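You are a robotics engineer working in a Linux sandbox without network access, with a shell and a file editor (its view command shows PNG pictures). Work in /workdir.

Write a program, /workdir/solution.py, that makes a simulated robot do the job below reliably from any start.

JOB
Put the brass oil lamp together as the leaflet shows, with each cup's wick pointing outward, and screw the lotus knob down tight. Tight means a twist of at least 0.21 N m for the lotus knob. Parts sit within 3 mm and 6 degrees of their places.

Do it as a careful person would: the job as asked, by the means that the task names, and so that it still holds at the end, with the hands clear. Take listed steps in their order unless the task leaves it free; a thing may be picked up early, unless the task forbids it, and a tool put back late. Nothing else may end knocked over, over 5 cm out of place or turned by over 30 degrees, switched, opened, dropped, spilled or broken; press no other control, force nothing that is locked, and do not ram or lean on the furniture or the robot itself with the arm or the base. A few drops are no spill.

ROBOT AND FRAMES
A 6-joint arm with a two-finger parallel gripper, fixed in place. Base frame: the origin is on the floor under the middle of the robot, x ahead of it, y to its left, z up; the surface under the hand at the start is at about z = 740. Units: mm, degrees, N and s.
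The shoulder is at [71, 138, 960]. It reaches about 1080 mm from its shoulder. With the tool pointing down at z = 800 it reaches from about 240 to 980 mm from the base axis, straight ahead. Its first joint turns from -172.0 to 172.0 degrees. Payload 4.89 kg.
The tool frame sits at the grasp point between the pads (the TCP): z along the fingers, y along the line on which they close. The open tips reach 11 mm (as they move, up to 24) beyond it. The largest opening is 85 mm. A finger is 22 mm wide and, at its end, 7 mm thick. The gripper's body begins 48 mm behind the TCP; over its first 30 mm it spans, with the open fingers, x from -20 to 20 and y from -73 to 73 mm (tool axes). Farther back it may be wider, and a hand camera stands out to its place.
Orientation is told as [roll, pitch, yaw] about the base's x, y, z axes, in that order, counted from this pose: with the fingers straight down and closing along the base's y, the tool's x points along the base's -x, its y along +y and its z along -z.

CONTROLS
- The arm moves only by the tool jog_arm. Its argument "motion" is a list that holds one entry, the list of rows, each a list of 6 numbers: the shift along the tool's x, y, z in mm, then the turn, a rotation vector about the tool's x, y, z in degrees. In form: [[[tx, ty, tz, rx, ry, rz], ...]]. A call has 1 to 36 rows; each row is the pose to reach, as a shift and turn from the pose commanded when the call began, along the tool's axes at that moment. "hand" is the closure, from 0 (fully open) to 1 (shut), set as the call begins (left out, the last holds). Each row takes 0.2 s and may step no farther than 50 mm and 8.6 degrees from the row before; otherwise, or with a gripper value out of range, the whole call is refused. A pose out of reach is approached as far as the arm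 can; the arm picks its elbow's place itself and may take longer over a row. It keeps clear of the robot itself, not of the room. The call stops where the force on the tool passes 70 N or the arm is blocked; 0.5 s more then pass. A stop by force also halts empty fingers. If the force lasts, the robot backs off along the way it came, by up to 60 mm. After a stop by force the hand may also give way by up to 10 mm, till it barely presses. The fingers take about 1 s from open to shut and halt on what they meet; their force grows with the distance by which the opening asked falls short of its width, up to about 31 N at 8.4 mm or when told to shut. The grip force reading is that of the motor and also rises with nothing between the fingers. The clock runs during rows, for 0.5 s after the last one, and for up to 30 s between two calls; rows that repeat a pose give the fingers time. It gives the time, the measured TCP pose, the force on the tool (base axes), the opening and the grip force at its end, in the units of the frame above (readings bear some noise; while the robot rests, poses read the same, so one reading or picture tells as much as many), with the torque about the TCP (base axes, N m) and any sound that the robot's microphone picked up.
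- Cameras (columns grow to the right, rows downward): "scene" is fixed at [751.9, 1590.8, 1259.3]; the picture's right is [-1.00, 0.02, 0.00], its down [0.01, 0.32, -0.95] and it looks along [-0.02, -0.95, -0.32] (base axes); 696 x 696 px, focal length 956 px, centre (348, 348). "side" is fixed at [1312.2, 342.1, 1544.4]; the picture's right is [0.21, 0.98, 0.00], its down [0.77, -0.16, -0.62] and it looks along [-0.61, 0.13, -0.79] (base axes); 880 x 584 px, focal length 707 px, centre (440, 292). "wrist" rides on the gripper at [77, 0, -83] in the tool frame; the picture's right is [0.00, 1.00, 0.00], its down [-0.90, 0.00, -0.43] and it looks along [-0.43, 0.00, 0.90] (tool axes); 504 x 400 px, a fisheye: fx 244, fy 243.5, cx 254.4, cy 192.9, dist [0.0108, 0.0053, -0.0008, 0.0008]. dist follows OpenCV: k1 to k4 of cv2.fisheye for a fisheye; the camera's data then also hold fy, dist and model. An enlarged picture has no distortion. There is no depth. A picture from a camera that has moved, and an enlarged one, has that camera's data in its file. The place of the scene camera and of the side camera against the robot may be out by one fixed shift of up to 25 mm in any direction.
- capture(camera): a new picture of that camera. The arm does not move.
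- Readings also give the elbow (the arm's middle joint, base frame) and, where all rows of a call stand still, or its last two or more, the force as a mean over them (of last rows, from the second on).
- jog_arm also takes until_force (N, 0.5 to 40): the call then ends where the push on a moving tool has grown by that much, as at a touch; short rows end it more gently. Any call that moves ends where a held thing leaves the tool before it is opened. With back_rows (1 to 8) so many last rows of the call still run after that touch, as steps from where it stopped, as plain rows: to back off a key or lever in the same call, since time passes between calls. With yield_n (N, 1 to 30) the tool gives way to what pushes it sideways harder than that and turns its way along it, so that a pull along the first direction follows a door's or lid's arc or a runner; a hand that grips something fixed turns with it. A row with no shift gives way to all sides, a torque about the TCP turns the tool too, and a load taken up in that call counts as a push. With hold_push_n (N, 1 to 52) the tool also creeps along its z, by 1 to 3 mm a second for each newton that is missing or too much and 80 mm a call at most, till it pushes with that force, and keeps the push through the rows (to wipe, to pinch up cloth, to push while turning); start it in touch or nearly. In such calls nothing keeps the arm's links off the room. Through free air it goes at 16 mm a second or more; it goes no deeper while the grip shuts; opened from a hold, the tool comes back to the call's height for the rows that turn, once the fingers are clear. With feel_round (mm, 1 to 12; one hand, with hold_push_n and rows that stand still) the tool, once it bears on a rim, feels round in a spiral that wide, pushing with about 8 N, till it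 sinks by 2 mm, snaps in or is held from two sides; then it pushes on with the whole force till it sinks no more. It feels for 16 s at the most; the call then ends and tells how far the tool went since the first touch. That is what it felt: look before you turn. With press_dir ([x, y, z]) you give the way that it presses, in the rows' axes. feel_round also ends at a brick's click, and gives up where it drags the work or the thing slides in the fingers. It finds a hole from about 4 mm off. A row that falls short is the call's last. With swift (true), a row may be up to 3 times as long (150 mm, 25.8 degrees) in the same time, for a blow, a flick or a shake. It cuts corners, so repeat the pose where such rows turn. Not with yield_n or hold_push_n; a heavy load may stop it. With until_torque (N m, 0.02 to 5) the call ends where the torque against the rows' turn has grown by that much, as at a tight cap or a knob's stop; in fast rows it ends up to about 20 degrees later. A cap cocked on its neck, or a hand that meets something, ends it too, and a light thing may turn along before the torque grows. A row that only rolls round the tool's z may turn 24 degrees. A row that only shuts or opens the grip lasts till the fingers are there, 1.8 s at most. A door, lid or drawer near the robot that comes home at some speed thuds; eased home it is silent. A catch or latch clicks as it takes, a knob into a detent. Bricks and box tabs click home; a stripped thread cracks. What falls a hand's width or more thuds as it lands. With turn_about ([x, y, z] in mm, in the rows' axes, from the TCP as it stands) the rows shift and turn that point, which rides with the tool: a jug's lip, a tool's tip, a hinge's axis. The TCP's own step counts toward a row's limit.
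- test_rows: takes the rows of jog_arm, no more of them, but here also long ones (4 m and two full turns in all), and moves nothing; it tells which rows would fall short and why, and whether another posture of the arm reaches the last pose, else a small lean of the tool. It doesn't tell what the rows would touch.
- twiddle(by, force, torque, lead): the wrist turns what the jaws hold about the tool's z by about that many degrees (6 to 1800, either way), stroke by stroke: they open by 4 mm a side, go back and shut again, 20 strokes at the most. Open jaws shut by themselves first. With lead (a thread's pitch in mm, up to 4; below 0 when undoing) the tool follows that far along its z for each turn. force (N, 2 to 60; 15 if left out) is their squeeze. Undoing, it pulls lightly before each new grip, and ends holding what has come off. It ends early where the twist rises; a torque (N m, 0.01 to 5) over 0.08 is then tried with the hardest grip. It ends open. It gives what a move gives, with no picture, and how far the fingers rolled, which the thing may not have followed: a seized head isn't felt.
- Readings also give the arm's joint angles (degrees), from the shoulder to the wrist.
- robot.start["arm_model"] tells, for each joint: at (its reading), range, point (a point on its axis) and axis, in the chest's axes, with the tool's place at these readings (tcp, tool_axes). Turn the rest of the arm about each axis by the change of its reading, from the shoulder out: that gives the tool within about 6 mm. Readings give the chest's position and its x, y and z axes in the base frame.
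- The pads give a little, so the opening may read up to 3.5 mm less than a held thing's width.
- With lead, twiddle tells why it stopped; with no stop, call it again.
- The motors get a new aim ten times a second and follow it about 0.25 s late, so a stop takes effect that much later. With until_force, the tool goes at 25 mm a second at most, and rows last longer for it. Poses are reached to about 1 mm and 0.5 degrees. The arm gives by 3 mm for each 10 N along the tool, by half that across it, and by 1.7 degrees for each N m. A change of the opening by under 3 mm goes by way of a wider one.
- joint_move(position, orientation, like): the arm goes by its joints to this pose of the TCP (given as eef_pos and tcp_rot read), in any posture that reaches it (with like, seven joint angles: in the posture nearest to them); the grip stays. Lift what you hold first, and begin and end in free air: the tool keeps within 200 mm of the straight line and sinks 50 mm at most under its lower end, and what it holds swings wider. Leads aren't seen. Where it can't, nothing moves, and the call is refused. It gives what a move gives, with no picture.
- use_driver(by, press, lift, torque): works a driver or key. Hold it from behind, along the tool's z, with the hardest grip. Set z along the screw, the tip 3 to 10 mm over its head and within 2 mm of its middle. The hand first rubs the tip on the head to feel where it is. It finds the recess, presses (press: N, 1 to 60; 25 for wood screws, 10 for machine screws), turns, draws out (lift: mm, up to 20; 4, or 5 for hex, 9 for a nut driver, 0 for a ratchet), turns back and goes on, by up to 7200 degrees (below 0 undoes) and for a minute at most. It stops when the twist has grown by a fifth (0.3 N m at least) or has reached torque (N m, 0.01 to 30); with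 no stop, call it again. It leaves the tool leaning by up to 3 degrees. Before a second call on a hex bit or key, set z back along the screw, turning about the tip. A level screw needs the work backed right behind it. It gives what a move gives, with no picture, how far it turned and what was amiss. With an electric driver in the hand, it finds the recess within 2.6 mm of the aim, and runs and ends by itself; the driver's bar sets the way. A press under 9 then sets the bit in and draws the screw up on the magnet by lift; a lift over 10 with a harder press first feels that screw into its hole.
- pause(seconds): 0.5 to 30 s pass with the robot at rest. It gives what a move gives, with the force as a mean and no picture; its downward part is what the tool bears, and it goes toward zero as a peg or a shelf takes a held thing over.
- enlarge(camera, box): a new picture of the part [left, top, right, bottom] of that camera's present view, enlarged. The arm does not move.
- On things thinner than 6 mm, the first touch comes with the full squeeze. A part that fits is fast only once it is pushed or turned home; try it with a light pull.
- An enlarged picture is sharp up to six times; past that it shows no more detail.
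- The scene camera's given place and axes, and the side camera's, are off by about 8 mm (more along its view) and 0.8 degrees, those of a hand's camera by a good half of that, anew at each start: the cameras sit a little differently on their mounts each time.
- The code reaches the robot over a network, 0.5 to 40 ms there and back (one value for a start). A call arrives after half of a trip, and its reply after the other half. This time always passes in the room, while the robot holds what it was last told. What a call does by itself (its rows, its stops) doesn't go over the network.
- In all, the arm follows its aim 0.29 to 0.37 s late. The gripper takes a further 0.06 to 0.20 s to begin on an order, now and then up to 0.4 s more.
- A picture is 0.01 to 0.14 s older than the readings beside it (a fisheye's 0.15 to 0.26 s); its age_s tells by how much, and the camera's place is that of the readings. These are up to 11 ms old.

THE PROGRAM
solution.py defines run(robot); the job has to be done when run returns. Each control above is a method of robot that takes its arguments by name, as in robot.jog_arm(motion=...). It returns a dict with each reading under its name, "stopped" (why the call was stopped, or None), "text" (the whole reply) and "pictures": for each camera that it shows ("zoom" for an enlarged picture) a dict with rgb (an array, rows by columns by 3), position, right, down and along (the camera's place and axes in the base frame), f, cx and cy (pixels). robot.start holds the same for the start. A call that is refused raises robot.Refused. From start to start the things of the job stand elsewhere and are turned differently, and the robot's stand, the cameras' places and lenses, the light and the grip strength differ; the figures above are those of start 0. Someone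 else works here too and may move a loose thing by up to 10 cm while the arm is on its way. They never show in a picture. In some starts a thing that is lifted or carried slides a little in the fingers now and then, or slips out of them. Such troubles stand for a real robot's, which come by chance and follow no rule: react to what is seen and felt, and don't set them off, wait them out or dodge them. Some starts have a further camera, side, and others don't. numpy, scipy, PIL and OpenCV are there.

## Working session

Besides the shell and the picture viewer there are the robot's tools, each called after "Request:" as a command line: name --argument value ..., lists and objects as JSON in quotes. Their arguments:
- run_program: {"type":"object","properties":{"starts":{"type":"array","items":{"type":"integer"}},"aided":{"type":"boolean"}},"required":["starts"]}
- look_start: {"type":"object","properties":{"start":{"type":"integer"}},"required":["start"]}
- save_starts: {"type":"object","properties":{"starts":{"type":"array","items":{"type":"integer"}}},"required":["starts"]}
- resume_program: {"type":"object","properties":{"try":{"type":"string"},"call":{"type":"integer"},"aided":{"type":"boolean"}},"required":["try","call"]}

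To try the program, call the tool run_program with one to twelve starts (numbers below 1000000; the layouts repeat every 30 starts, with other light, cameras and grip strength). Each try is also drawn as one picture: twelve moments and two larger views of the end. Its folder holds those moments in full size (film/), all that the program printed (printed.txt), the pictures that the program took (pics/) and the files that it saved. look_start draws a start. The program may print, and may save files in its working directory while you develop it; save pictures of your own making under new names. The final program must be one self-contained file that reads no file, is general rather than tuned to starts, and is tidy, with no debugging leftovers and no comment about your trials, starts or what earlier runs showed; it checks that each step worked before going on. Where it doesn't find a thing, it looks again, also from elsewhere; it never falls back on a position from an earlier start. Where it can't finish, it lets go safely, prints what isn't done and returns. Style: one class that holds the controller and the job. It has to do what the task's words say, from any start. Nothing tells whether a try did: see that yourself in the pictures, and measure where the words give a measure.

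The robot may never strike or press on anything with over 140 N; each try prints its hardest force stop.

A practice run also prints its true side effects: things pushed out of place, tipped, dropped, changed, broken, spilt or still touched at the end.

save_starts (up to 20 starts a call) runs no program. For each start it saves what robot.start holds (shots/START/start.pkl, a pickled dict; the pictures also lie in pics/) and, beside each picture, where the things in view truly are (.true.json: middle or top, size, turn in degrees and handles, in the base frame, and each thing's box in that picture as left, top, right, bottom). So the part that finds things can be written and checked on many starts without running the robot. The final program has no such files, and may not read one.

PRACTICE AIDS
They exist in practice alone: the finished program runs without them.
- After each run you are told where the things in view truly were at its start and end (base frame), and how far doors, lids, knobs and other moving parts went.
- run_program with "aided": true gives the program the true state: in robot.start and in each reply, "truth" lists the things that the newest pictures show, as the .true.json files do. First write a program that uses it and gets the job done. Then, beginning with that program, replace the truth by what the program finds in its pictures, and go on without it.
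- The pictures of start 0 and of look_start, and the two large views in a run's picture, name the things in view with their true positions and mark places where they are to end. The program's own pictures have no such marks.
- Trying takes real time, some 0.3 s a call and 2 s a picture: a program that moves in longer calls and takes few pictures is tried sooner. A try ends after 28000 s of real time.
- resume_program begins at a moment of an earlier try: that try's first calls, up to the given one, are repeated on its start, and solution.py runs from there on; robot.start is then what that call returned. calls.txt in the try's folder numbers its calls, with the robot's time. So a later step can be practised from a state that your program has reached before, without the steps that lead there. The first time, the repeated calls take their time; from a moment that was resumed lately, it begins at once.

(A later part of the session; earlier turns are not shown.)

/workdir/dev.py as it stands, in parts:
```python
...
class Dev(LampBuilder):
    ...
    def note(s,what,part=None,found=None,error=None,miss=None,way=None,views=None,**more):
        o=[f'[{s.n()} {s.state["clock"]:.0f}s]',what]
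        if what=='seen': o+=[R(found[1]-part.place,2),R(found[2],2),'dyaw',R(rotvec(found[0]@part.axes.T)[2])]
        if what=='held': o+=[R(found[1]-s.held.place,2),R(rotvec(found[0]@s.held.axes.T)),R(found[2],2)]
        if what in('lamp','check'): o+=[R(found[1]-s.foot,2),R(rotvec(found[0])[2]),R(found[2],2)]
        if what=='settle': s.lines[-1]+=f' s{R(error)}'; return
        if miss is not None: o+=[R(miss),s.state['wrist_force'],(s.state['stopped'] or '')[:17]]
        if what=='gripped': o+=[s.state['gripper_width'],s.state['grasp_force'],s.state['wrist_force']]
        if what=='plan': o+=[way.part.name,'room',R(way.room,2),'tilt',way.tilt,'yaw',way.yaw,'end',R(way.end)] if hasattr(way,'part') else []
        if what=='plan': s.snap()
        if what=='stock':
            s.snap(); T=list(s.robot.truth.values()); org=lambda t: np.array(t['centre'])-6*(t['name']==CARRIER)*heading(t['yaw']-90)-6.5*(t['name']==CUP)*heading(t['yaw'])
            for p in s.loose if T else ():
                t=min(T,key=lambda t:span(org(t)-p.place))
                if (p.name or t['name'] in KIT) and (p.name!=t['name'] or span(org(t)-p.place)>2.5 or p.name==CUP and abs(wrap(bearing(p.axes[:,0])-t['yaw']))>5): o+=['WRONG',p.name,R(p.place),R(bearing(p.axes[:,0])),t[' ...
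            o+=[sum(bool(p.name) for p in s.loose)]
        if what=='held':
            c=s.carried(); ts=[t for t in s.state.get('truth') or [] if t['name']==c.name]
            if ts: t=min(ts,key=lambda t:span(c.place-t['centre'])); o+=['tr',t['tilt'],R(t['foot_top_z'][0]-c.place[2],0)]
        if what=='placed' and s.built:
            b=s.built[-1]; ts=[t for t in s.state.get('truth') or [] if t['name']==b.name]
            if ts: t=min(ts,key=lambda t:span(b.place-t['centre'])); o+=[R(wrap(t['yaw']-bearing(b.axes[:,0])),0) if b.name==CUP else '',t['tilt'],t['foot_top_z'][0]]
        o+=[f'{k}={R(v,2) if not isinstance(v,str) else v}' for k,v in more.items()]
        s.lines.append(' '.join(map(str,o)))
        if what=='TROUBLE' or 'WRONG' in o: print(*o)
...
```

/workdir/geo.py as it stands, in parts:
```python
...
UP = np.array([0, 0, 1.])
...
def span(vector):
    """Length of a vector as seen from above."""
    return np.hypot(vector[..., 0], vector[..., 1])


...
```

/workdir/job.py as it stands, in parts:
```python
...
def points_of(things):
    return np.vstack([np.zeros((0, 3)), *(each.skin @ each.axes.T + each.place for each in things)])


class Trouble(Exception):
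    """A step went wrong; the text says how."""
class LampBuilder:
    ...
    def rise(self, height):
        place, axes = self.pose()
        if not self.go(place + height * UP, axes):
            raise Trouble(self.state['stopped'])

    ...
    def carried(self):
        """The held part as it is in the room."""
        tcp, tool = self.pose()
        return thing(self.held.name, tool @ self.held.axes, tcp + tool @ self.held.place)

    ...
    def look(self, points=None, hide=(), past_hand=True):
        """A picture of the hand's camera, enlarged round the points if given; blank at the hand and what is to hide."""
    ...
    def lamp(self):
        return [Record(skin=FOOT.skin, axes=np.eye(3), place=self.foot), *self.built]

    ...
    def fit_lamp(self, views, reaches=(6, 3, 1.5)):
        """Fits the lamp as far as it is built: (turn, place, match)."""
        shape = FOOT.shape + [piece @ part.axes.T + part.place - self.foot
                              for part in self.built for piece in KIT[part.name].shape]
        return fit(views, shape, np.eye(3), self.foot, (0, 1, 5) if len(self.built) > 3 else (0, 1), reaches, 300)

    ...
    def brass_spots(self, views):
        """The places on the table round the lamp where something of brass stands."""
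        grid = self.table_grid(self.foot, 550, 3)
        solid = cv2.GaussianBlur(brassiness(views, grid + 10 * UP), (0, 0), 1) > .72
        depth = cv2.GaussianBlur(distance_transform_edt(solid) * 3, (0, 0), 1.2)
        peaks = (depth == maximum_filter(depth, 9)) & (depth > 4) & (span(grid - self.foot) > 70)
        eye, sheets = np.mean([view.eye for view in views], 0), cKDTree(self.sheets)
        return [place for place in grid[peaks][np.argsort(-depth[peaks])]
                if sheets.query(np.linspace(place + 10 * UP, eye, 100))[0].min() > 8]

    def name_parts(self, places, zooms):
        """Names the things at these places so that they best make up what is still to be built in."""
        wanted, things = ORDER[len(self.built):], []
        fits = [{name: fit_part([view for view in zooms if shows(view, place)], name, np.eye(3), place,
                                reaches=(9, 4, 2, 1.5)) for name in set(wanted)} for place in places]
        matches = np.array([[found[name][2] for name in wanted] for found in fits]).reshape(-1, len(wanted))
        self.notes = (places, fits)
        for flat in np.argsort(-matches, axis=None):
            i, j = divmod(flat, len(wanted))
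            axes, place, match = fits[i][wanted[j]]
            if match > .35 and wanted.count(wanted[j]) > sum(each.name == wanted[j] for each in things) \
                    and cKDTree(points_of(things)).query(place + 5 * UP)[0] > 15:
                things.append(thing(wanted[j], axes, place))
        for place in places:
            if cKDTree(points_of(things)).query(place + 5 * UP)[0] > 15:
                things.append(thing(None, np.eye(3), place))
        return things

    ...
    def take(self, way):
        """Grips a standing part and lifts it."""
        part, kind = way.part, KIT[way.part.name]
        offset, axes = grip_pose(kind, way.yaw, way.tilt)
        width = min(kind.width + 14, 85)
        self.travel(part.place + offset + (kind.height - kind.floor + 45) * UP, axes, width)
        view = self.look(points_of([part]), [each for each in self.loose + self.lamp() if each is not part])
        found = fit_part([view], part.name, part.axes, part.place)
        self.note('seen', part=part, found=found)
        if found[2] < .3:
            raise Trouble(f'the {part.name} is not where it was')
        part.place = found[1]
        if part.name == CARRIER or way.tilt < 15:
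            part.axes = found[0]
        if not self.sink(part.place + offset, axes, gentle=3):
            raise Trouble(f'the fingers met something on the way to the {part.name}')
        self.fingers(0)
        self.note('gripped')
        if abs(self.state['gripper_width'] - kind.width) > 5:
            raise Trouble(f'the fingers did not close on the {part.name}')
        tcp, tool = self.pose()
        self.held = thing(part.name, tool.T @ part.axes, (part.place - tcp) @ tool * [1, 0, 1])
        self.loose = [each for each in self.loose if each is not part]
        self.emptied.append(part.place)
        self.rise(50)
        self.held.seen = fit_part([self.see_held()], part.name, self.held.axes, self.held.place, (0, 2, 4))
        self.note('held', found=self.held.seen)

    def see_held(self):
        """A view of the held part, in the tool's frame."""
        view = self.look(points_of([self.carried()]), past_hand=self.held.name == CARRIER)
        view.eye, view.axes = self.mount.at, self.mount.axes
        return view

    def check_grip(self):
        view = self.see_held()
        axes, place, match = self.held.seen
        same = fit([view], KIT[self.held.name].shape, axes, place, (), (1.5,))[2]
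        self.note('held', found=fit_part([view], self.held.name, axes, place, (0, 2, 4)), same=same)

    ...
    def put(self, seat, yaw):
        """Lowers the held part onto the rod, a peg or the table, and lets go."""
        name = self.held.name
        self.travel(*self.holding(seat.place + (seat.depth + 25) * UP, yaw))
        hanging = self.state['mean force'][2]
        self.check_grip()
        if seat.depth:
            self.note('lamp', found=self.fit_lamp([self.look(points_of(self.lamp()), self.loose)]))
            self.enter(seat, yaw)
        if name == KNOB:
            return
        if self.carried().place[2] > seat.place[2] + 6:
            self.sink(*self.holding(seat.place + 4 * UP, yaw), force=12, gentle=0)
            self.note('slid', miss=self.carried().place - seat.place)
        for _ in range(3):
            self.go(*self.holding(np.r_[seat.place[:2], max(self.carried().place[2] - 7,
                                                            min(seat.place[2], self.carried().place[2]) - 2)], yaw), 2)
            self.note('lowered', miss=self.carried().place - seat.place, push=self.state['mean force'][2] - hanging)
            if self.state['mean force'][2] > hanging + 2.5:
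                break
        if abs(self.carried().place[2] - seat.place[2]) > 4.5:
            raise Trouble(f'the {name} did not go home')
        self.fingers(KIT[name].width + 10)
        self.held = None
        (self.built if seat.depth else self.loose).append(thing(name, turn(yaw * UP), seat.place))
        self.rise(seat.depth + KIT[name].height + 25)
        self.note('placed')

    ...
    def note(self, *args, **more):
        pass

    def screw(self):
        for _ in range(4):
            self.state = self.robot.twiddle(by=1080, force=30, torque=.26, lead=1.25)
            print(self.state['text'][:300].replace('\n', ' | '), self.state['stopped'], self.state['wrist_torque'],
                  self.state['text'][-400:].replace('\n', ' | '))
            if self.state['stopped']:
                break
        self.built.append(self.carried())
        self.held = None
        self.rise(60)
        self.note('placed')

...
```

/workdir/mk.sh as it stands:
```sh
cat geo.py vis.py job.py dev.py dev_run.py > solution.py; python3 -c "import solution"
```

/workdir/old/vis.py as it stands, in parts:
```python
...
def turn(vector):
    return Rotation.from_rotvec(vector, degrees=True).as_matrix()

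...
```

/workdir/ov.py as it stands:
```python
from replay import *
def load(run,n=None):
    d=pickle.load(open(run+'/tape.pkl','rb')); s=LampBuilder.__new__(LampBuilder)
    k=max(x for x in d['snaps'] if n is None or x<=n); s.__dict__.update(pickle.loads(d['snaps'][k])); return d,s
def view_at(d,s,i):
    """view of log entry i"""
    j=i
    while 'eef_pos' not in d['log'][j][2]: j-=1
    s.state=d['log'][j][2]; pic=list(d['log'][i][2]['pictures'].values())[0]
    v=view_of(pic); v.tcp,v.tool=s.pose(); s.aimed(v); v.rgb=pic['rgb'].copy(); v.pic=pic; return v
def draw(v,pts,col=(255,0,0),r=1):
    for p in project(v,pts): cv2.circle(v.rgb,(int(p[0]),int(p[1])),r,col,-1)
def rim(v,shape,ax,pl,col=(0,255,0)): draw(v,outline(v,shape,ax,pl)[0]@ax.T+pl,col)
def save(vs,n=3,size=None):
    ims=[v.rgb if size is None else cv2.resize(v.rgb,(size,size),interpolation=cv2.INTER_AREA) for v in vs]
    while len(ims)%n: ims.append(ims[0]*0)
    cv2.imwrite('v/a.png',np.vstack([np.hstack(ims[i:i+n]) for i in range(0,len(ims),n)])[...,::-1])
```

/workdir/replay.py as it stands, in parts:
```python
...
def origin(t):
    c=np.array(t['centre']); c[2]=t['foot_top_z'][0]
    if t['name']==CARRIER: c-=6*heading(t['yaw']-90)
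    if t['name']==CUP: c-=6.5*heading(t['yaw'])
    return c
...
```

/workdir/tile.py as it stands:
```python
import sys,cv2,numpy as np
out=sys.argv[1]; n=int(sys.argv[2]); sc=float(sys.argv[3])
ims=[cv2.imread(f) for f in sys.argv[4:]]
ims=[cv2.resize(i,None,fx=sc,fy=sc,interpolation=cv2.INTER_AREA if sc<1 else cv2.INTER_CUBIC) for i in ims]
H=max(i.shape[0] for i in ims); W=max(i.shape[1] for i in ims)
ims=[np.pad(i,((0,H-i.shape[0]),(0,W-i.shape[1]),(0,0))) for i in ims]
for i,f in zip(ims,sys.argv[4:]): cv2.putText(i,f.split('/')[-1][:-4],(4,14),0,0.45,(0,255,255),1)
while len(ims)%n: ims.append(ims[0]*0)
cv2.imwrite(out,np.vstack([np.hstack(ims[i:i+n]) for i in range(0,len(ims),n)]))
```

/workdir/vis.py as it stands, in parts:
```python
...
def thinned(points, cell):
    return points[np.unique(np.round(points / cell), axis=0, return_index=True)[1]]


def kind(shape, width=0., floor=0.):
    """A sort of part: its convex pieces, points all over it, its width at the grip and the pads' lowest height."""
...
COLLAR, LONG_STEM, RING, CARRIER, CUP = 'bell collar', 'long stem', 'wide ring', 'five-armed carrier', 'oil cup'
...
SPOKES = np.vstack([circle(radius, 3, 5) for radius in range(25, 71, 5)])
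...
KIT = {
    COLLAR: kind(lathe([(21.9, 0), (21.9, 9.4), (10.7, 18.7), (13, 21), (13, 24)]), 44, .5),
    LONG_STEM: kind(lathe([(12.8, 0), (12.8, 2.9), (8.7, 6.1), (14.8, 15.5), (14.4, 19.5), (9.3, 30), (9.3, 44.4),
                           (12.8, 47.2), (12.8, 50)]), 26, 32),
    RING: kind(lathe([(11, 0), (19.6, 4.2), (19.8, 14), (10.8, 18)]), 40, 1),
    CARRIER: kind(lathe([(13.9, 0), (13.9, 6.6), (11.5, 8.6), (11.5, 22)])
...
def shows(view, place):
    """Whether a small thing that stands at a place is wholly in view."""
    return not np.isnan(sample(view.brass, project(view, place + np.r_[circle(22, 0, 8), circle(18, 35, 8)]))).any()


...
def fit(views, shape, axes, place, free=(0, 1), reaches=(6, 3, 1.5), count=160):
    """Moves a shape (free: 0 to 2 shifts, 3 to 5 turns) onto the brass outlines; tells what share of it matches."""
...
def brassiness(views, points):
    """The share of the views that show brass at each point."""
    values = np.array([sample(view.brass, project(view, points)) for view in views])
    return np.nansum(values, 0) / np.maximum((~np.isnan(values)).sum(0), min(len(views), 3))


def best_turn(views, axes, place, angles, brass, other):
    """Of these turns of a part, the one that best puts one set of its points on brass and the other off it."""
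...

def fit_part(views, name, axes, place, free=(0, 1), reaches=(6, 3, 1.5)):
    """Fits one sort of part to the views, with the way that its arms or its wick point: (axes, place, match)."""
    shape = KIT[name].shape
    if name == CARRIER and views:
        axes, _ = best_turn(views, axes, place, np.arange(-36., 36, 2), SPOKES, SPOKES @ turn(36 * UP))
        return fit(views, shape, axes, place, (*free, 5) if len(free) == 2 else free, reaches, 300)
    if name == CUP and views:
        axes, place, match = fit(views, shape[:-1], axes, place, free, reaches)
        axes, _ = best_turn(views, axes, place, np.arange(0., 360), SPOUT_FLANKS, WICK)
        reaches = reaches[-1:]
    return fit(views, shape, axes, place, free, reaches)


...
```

View /workdir/v/a.png

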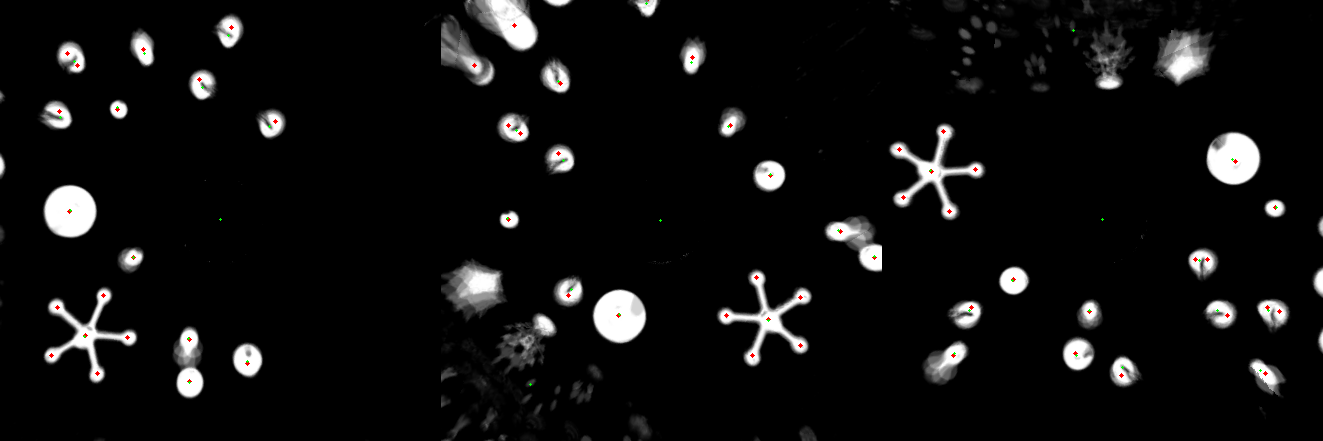

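```bash
cd /workdir && python3 - <<'EOF'
s=open('job.py').read()
s=s.replace("""        solid = cv2.GaussianBlur(brassiness(views, grid + 10 * UP), (0, 0), 1) > .72
""","""        brass = cv2.morphologyEx(brassiness(views, grid + 10 * UP), cv2.MORPH_CLOSE, np.ones((5, 5)))
        solid = cv2.GaussianBlur(brass, (0, 0), 1) > .72
""")
open('job.py','w').write(s)
EOF
cat > t10.py <<'EOF'
from ov import *
import time
for f in sys.argv[1:]:
    run,n,st,above,zooms,tr=pickle.load(open(f,'rb'))
    s=LampBuilder.__new__(LampBuilder); s.__dict__.update(st)
    t0=time.time()
    places=s.brass_spots(above); things=s.name_parts(places,zooms)
    o=[]
    for t in tr:
        if t['name'] in KIT and t['foot_top_z'][0]<745:
            p=min(things,key=lambda p:span(p.place-origin(t))); i=np.argmin([span(q-origin(t)) for q in places])
            sc=sorted(((f[2],n) for n,f in s.notes[1][i].items()),reverse=True)+[(0,'')]
            o.append(f"{'' if p.name==t['name'] else 'BAD '}{t['name'][-5:]} {span(places[i]-origin(t)):.0f}/{span(p.place-origin(t)):.1f} {sc[0][0]:.2f}>{sc[1][0]:.2f}")
    print(f,f'{time.time()-t0:.0f}s',len(places),'; '.join(o))
EOF
python3 t10.py stocks/*.pkl
```

```text
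stocks/021_start21_308.pkl 2s 9  stem 1/0.6 0.80>0.40;  bowl 2/0.4 0.89>0.05;  bead 1/0.5 0.64>0.18; l cup 2/0.5 0.59>0.22;  knob 7/0.9 0.62>0.31
stocks/021_start21_345.pkl 2s 9  stem 1/0.8 0.82>0.37;  bowl 1/0.6 0.92>0.05;  bead 1/0.4 0.68>0.22; l cup 2/0.6 0.53>0.21;  knob 8/0.8 0.61>0.31
stocks/021_start21_380.pkl 2s 8  stem 1/0.9 0.87>0.39;  bowl 1/0.2 0.85>0.05;  bead 1/0.1 0.67>0.22; l cup 2/0.7 0.60>0.22;  knob 7/0.7 0.59>0.32
stocks/021_start21_97.pkl 10s 22 ollar 1/0.5 0.74>0.20;  stem 3/0.6 0.69>0.30;  ring 1/0.5 0.68>0.21; rrier 2/1.1 0.72>0.13;  stem 3/0.8 0.86>0.38;  bowl 2/0.1 0.84>0.06;  bead 1/0.5 0.63>0.25; l cup 4/0.4 0.61>0.27; l cup 9/0.5 0.74>0.26; l cup 4/0.5 0.68>0.21; l cup 7/0.3 0.60>0.23; l cup 2/0.2 0.60>0.26;  knob 7/0.6 0.65>0.31
stocks/021_start3_302.pkl 2s 9  stem 3/0.2 0.74>0.37;  bowl 2/0.3 0.78>0.09;  bead 2/0.6 0.68>0.26; l cup 4/0.5 0.56>0.24; l cup 9/0.3 0.62>0.26;  knob 7/0.6 0.66>0.29
stocks/021_start3_337.pkl 2s 9  stem 3/0.5 0.86>0.43;  bowl 2/0.5 0.86>0.08;  bead 2/0.5 0.64>0.29; l cup 4/0.7 0.65>0.22; l cup 9/0.3 0.66>0.29;  knob 7/0.8 0.55>0.26
stocks/021_start3_392.pkl 3s 8  stem 0/0.4 0.76>0.41;  bowl 2/0.4 0.87>0.07;  bead 2/0.4 0.64>0.25; l cup 6/0.3 0.68>0.30;  knob 8/0.6 0.56>0.30
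stocks/021_start3_96.pkl 11s 21 ollar 3/0.2 0.73>0.19;  stem 1/0.6 0.75>0.31;  ring 2/0.1 0.69>0.21; rrier 2/0.2 0.74>0.15;  stem 0/0.3 0.78>0.39;  bowl 2/0.4 0.67>0.08;  bead 2/0.4 0.55>0.28; l cup 4/0.7 0.54>0.29; l cup 7/0.8 0.57>0.23; l cup 14/0.2 0.60>0.24; l cup 6/0.4 0.54>0.25; l cup 6/0.6 0.57>0.26;  knob 7/0.4 0.57>0.30
stocks/021_start6_137.pkl 12s 21 ollar 3/0.7 0.64>0.23;  stem 3/0.5 0.73>0.29;  ring 2/0.9 0.66>0.31; rrier 4/0.7 0.74>0.13;  stem 1/0.8 0.85>0.31;  bowl 4/0.5 0.72>0.10;  bead 1/0.1 0.64>0.25; l cup 3/0.7 0.63>0.22; l cup 10/0.9 0.69>0.21; l cup 3/0.9 0.65>0.26; l cup 7/0.9 0.62>0.25; l cup 5/0.5 0.67>0.24;  knob 8/0.1 0.56>0.29
stocks/021_start6_334.pkl 2s 8  stem 1/0.6 0.78>0.33;  bowl 5/0.3 0.75>0.08;  bead 2/0.3 0.69>0.25; l cup 3/0.9 0.60>0.24;  knob 10/0.5 0.62>0.30
stocks/021_start6_363.pkl 2s 8  stem 1/0.7 0.88>0.35;  bowl 5/0.6 0.83>0.08;  bead 1/0.0 0.69>0.22; l cup 3/0.8 0.66>0.25;  knob 10/0.5 0.59>0.30
stocks/021_start6_94.pkl 12s 21 ollar 3/0.4 0.72>0.24;  stem 3/0.3 0.72>0.26;  ring 1/0.7 0.71>0.31; rrier 4/1.1 0.81>0.16;  stem 1/0.5 0.86>0.36;  bowl 5/0.4 0.87>0.10;  bead 2/0.5 0.67>0.22; l cup 3/0.4 0.61>0.23; l cup 10/0.9 0.68>0.23; l cup 3/0.7 0.67>0.25; l cup 7/0.6 0.59>0.23; l cup 5/0.7 0.68>0.23;  knob 10/0.5 0.63>0.28
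```

```bash
cd /workdir && cat when.py; cat > moved.py <<'EOF'
"""print every change of a truth entry that happens while the thing is not near the TCP, and all tilts"""
import pickle,sys,numpy as np
for run in sys.argv[1:]:
    d=pickle.load(open(run+'/tape.pkl','rb')); last={}; tcp=None; prev=None
    for i,(n,k,r) in enumerate(d['log']):
        if 'eef_pos' in r: prev,tcp=tcp,np.array(r['eef_pos'])
        for t in r.get('truth') or []:
            if t['name'] in('oil cup','leaflet'): continue
            c=np.array(t['centre']); o=last.get(t['name'])
            if o is not None and np.linalg.norm(c-o[0])>15 and c[2]<860 and abs(c[2]-o[0][2])<3 and np.linalg.norm(o[0]-prev)>40:
                print(run,i,n,t['name'],o,c,'tcp-old: before',np.round(prev-o[0]),'after',np.round(tcp-o[0]))
            last[t['name']]=(c,i)
EOF
python3 moved.py runs/015_start4 runs/015_start5 runs/021_start3 runs/021_start6 runs/021_start21 | cut -c1-250
```

```text
import pickle,sys,numpy as np
d=pickle.load(open(sys.argv[1]+'/tape.pkl','rb'))
name=sys.argv[2]
for i,(n,k,r) in enumerate(d['log']):
    t=[t['centre'] for t in r.get('truth') or [] if t['name']==name]
    print(i,n,r.get('clock'),r.get('eef_pos'),r.get('tcp_rot'),t)
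runs/015_start4 53 jog_arm long stem (array([374., 814., 765.]), 52) [442. 869. 765.] tcp-old: before [-202.    4.  191.] after [-25. -20.  79.]
runs/015_start5 32 jog_arm lamp foot (array([403., 776., 855.]), 31) [398. 698. 855.] tcp-old: before [-95. -71. 220.] after [-13.   4. 144.]
runs/015_start5 52 jog_arm lamp foot (array([327., 792., 855.]), 51) [378. 731. 855.] tcp-old: before [ 4. 52. -9.] after [141. -37. 126.]
runs/021_start6 95 jog_arm bell collar (array([ 851., -270.,  752.]), 94) [ 822. -209.  752.] tcp-old: before [-69.  29. 166.] after [ 1.  4. 81.]
```

```bash
cd /workdir && P=runs/021_start6/pics && ls $P | tr '\n' ' ' | cut -c1-900; python3 tile.py v/a.png 4 0.7 $P/143_zoom.png $P/147_zoom.png $P/181_zoom.png $P/185_zoom.png $P/198_zoom.png $P/202_zoom.png $P/288_zoom.png $P/292_zoom.png $P/431_zoom.png $P/435_zoom.png $P/450_zoom.png $P/454_zoom.png
```

```text
000_scene.json 000_scene.png 000_side.json 000_side.png 000_wrist.json 000_wrist.png 002_scene.json 002_scene.png 005_wrist.json 005_wrist.png 006_zoom.json 006_zoom.png 008_wrist.json 008_wrist.png 010_wrist.json 010_wrist.png 011_zoom.json 011_zoom.png 014_wrist.json 014_wrist.png 016_wrist.json 016_wrist.png 017_zoom.json 017_zoom.png 019_wrist.json 019_wrist.png 022_wrist.json 022_wrist.png 023_zoom.json 023_zoom.png 025_wrist.json 025_wrist.png 027_wrist.json 027_wrist.png 028_zoom.json 028_zoom.png 031_wrist.json 031_wrist.png 033_wrist.json 033_wrist.png 034_zoom.json 034_zoom.png 036_wrist.json 036_wrist.png 039_zoom.json 039_zoom.png 041_zoom.json 041_zoom.png 044_zoom.json 044_zoom.png 050_zoom.json 050_zoom.png 053_zoom.json 053_zoom.png 055_zoom.json 055_zoom.png 062_zoom.json 062_zoom.png 065_wrist.json 065_wrist.png 067_wrist.json 067_wrist.png 070_wrist.json 070_wrist.png [ WARN:0@0.046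] global loadsave.cpp:275 findDecoder imread_('runs/021_start6/pics/147_zoom.png'): can't open/read file: check file path/integrity
[ WARN:0@0.046] global loadsave.cpp:275 findDecoder imread_('runs/021_start6/pics/181_zoom.png'): can't open/read file: check file path/integrity
[ WARN:0@0.046] global loadsave.cpp:275 findDecoder imread_('runs/021_start6/pics/185_zoom.png'): can't open/read file: check file path/integrity
[ WARN:0@0.046] global loadsave.cpp:275 findDecoder imread_('runs/021_start6/pics/198_zoom.png'): can't open/read file: check file path/integrity
[ WARN:0@0.046] global loadsave.cpp:275 findDecoder imread_('runs/021_start6/pics/202_zoom.png'): can't open/read file: check file path/integrity
[ WARN:0@0.046] global loadsave.cpp:275 findDecoder imread_('runs/021_start6/pics/288_zoom.png'): can't open/read file: check file path/integrity
[ WARN:0@0.046] global loadsave.cpp:275 findDecoder imread_('runs/021_start6/pics/292_zoom.png'): can't open/read file: check file path/integrity
[ WARN:0@0.046] global loadsave.cpp:275 findDecoder imread_('runs/021_start6/pics/431_zoom.png'): can't open/read file: check file path/integrity
[ WARN:0@0.046] global loadsave.cpp:275 findDecoder imread_('runs/021_start6/pics/435_zoom.png'): can't open/read file: check file path/integrity
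Traceback (most recent call last):
  File "/workdir/tile.py", line 4, in <module>
    ims=[cv2.resize(i,None,fx=sc,fy=sc,interpolation=cv2.INTER_AREA if sc<1 else cv2.INTER_CUBIC) for i in ims]
         ~~~~~~~~~~^^^^^^^^^^^^^^^^^^^^^^^^^^^^^^^^^^^^^^^^^^^^^^^^^^^^^^^^^^^^^^^^^^^^^^^^^^^^^^
cv2.error: OpenCV(4.12.0) /io/opencv/modules/imgproc/src/resize.cpp:4208: error: (-215:Assertion failed) !ssize.empty() in function 'resize'
```

View /workdir/v/a.png

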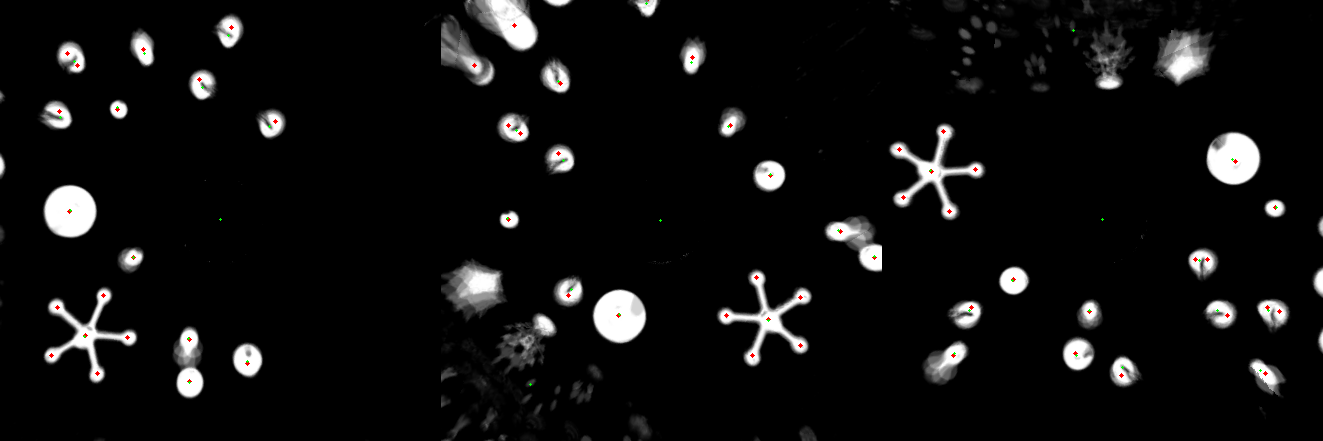

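```bash
cd /workdir && cat > t11.py <<'EOF'
from ov import *
d,s=load(sys.argv[1])
vs=[view_at(d,s,int(i)-1) for i in sys.argv[2:]]
save(vs,4,330)
EOF
python3 t11.py runs/021_start6 143 147 181 185 198 202 288 292 431 435 450 454
```

```text
(no output)
```

View /workdir/v/a.png

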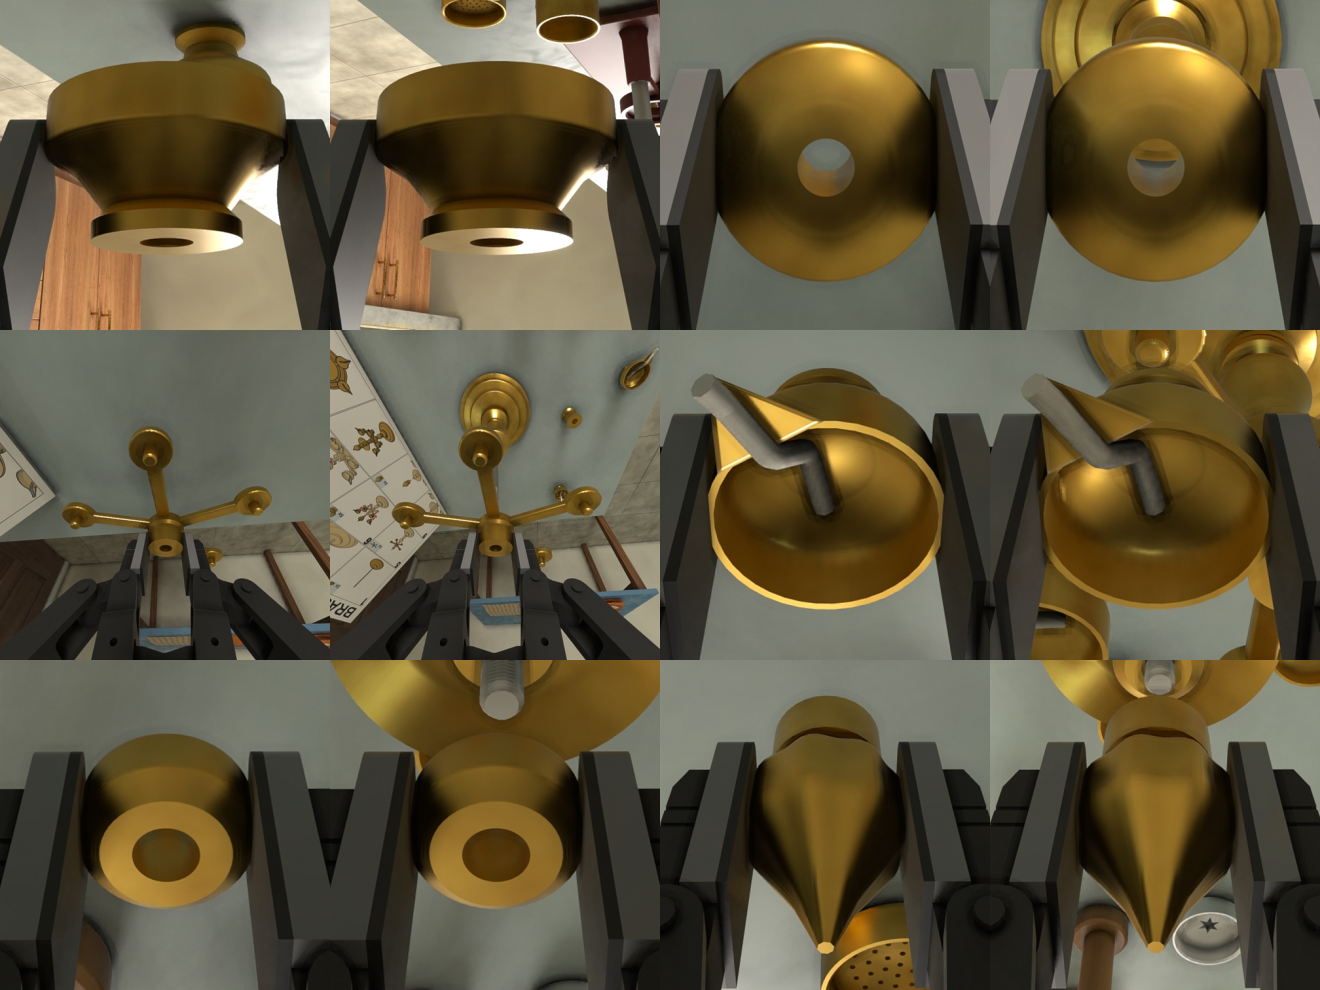

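```bash
cd /workdir && python3 - <<'EOF'
s=open('vis.py').read()
s=s.replace('''def fit_part(views, name''','''def best_shift(views, points, place):
    """The place near the given one at which these points lie best on brass."""
    x, y = np.mgrid[-21:22:3, -21:22:3]
    places = place + np.c_[x.ravel(), y.ravel(), 0 * x.ravel()]
    scores = brassiness(views, places[:, None] + thinned(points, 6)).mean(1)
    return places[scores >= scores.max() - .02].mean(0)


def fit_part(views, name''')
s=s.replace("""        axes, _ = best_turn(views, axes, place, np.arange(-36., 36, 2), SPOKES, SPOKES @ turn(36 * UP))
        return fit(views, shape, axes, place, (*free, 5) if len(free) == 2 else free, reaches, 300)
""","""        axes, _ = best_turn(views, axes, place, np.arange(-36., 36, 2), SPOKES, SPOKES @ turn(36 * UP))
        return fit(views, shape, axes, place, (*free, 5), reaches, 300)
""")
open('vis.py','w').write(s)
s=open('job.py').read()
s=s.replace("""        fits = [{name: fit_part([view for view in zooms if shows(view, place)], name, np.eye(3), place,
                                reaches=(9, 4, 2, 1.5)) for name in set(wanted)} for place in places]
""","""        fits = []
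        for place in places:
            views, found = [view for view in zooms if shows(view, place)], {}
            for name in set(wanted):
                guess = best_shift(views, KIT[name].skin, place) if views and name != CARRIER else place
                found[name] = fit_part(views, name, np.eye(3), guess, reaches=(9, 4, 2, 1.5))
            fits.append(found)
""")
s=s.replace("""        self.rise(50)
        self.held.seen = fit_part([self.see_held()], part.name, self.held.axes, self.held.place, (0, 2, 4))
        self.note('held', found=self.held.seen)
""","""        self.held.seen = fit([self.see_held()], kind.shape, self.held.axes, self.held.place, (0, 2, 4))
        self.note('held', found=self.held.seen)
        self.rise(50)
""")
s=s.replace("""        view = self.look(points_of([self.carried()]), past_hand=self.held.name == CARRIER)
""","""        view = self.look(points_of([self.carried()]), past_hand=False)
""")
s=s.replace("""found=fit_part([view], self.held.name, axes, place, (0, 2, 4)), same=same)""","""found=fit([view], KIT[self.held.name].shape, axes, place, (0, 2, 4)), same=same)""")
s=s.replace("""            self.note('lamp', found=self.fit_lamp([self.look(points_of(self.lamp()), self.loose)]))
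""","""            found = self.fit_lamp([self.look(points_of(self.lamp()), self.loose)])
            self.note('lamp', found=found)
            if found[2] < .2 or span(found[1] - self.foot) > 3:
                raise Trouble('the lamp is no longer where it was')
""")
s=s.replace("for _ in range(4):\n            try:","for _ in range(3):\n            try:")
s=s.replace("""            print(self.state['text'][:300].replace('\\n', ' | '), self.state['stopped'], self.state['wrist_torque'],
                  self.state['text'][-400:].replace('\\n', ' | '))
""","""            self.note('twiddle', text=str(self.state['stopped']), torque=self.state['wrist_torque'])
""")
open('job.py','w').write(s)
EOF
python3 t10.py stocks/021_start21_97.pkl stocks/021_start3_96.pkl stocks/021_start6_137.pkl; sh mk.sh
```

```text
stocks/021_start21_97.pkl 13s 22 ollar 1/0.5 0.74>0.20;  stem 3/0.6 0.69>0.30;  ring 1/0.5 0.68>0.21; rrier 2/1.1 0.72>0.13;  stem 3/0.8 0.86>0.38;  bowl 2/0.1 0.84>0.03;  bead 1/0.5 0.63>0.25; l cup 4/0.3 0.61>0.27; l cup 9/0.5 0.74>0.27; l cup 4/0.5 0.68>0.22; l cup 7/0.3 0.61>0.23; l cup 2/0.2 0.60>0.26;  knob 7/0.7 0.65>0.27
stocks/021_start3_96.pkl 14s 21 ollar 3/0.2 0.73>0.18;  stem 1/0.6 0.75>0.31;  ring 2/0.1 0.69>0.21; rrier 2/0.2 0.74>0.14;  stem 0/0.3 0.78>0.39;  bowl 2/0.4 0.67>0.08;  bead 2/0.4 0.55>0.28; l cup 4/0.7 0.54>0.29; l cup 7/0.8 0.57>0.25; l cup 14/0.2 0.60>0.25; l cup 6/0.4 0.54>0.25; l cup 6/0.6 0.57>0.26;  knob 7/0.4 0.57>0.28
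stocks/021_start6_137.pkl 14s 21 ollar 3/0.7 0.64>0.23;  stem 3/0.5 0.73>0.29;  ring 2/0.9 0.66>0.31; rrier 4/0.7 0.74>0.14;  stem 1/0.8 0.85>0.31;  bowl 4/0.5 0.72>0.08;  bead 1/0.1 0.64>0.25; l cup 3/0.7 0.63>0.21; l cup 10/0.9 0.69>0.22; l cup 3/0.9 0.65>0.26; l cup 7/0.9 0.62>0.26; l cup 5/0.5 0.67>0.24;  knob 8/0.1 0.55>0.29
```

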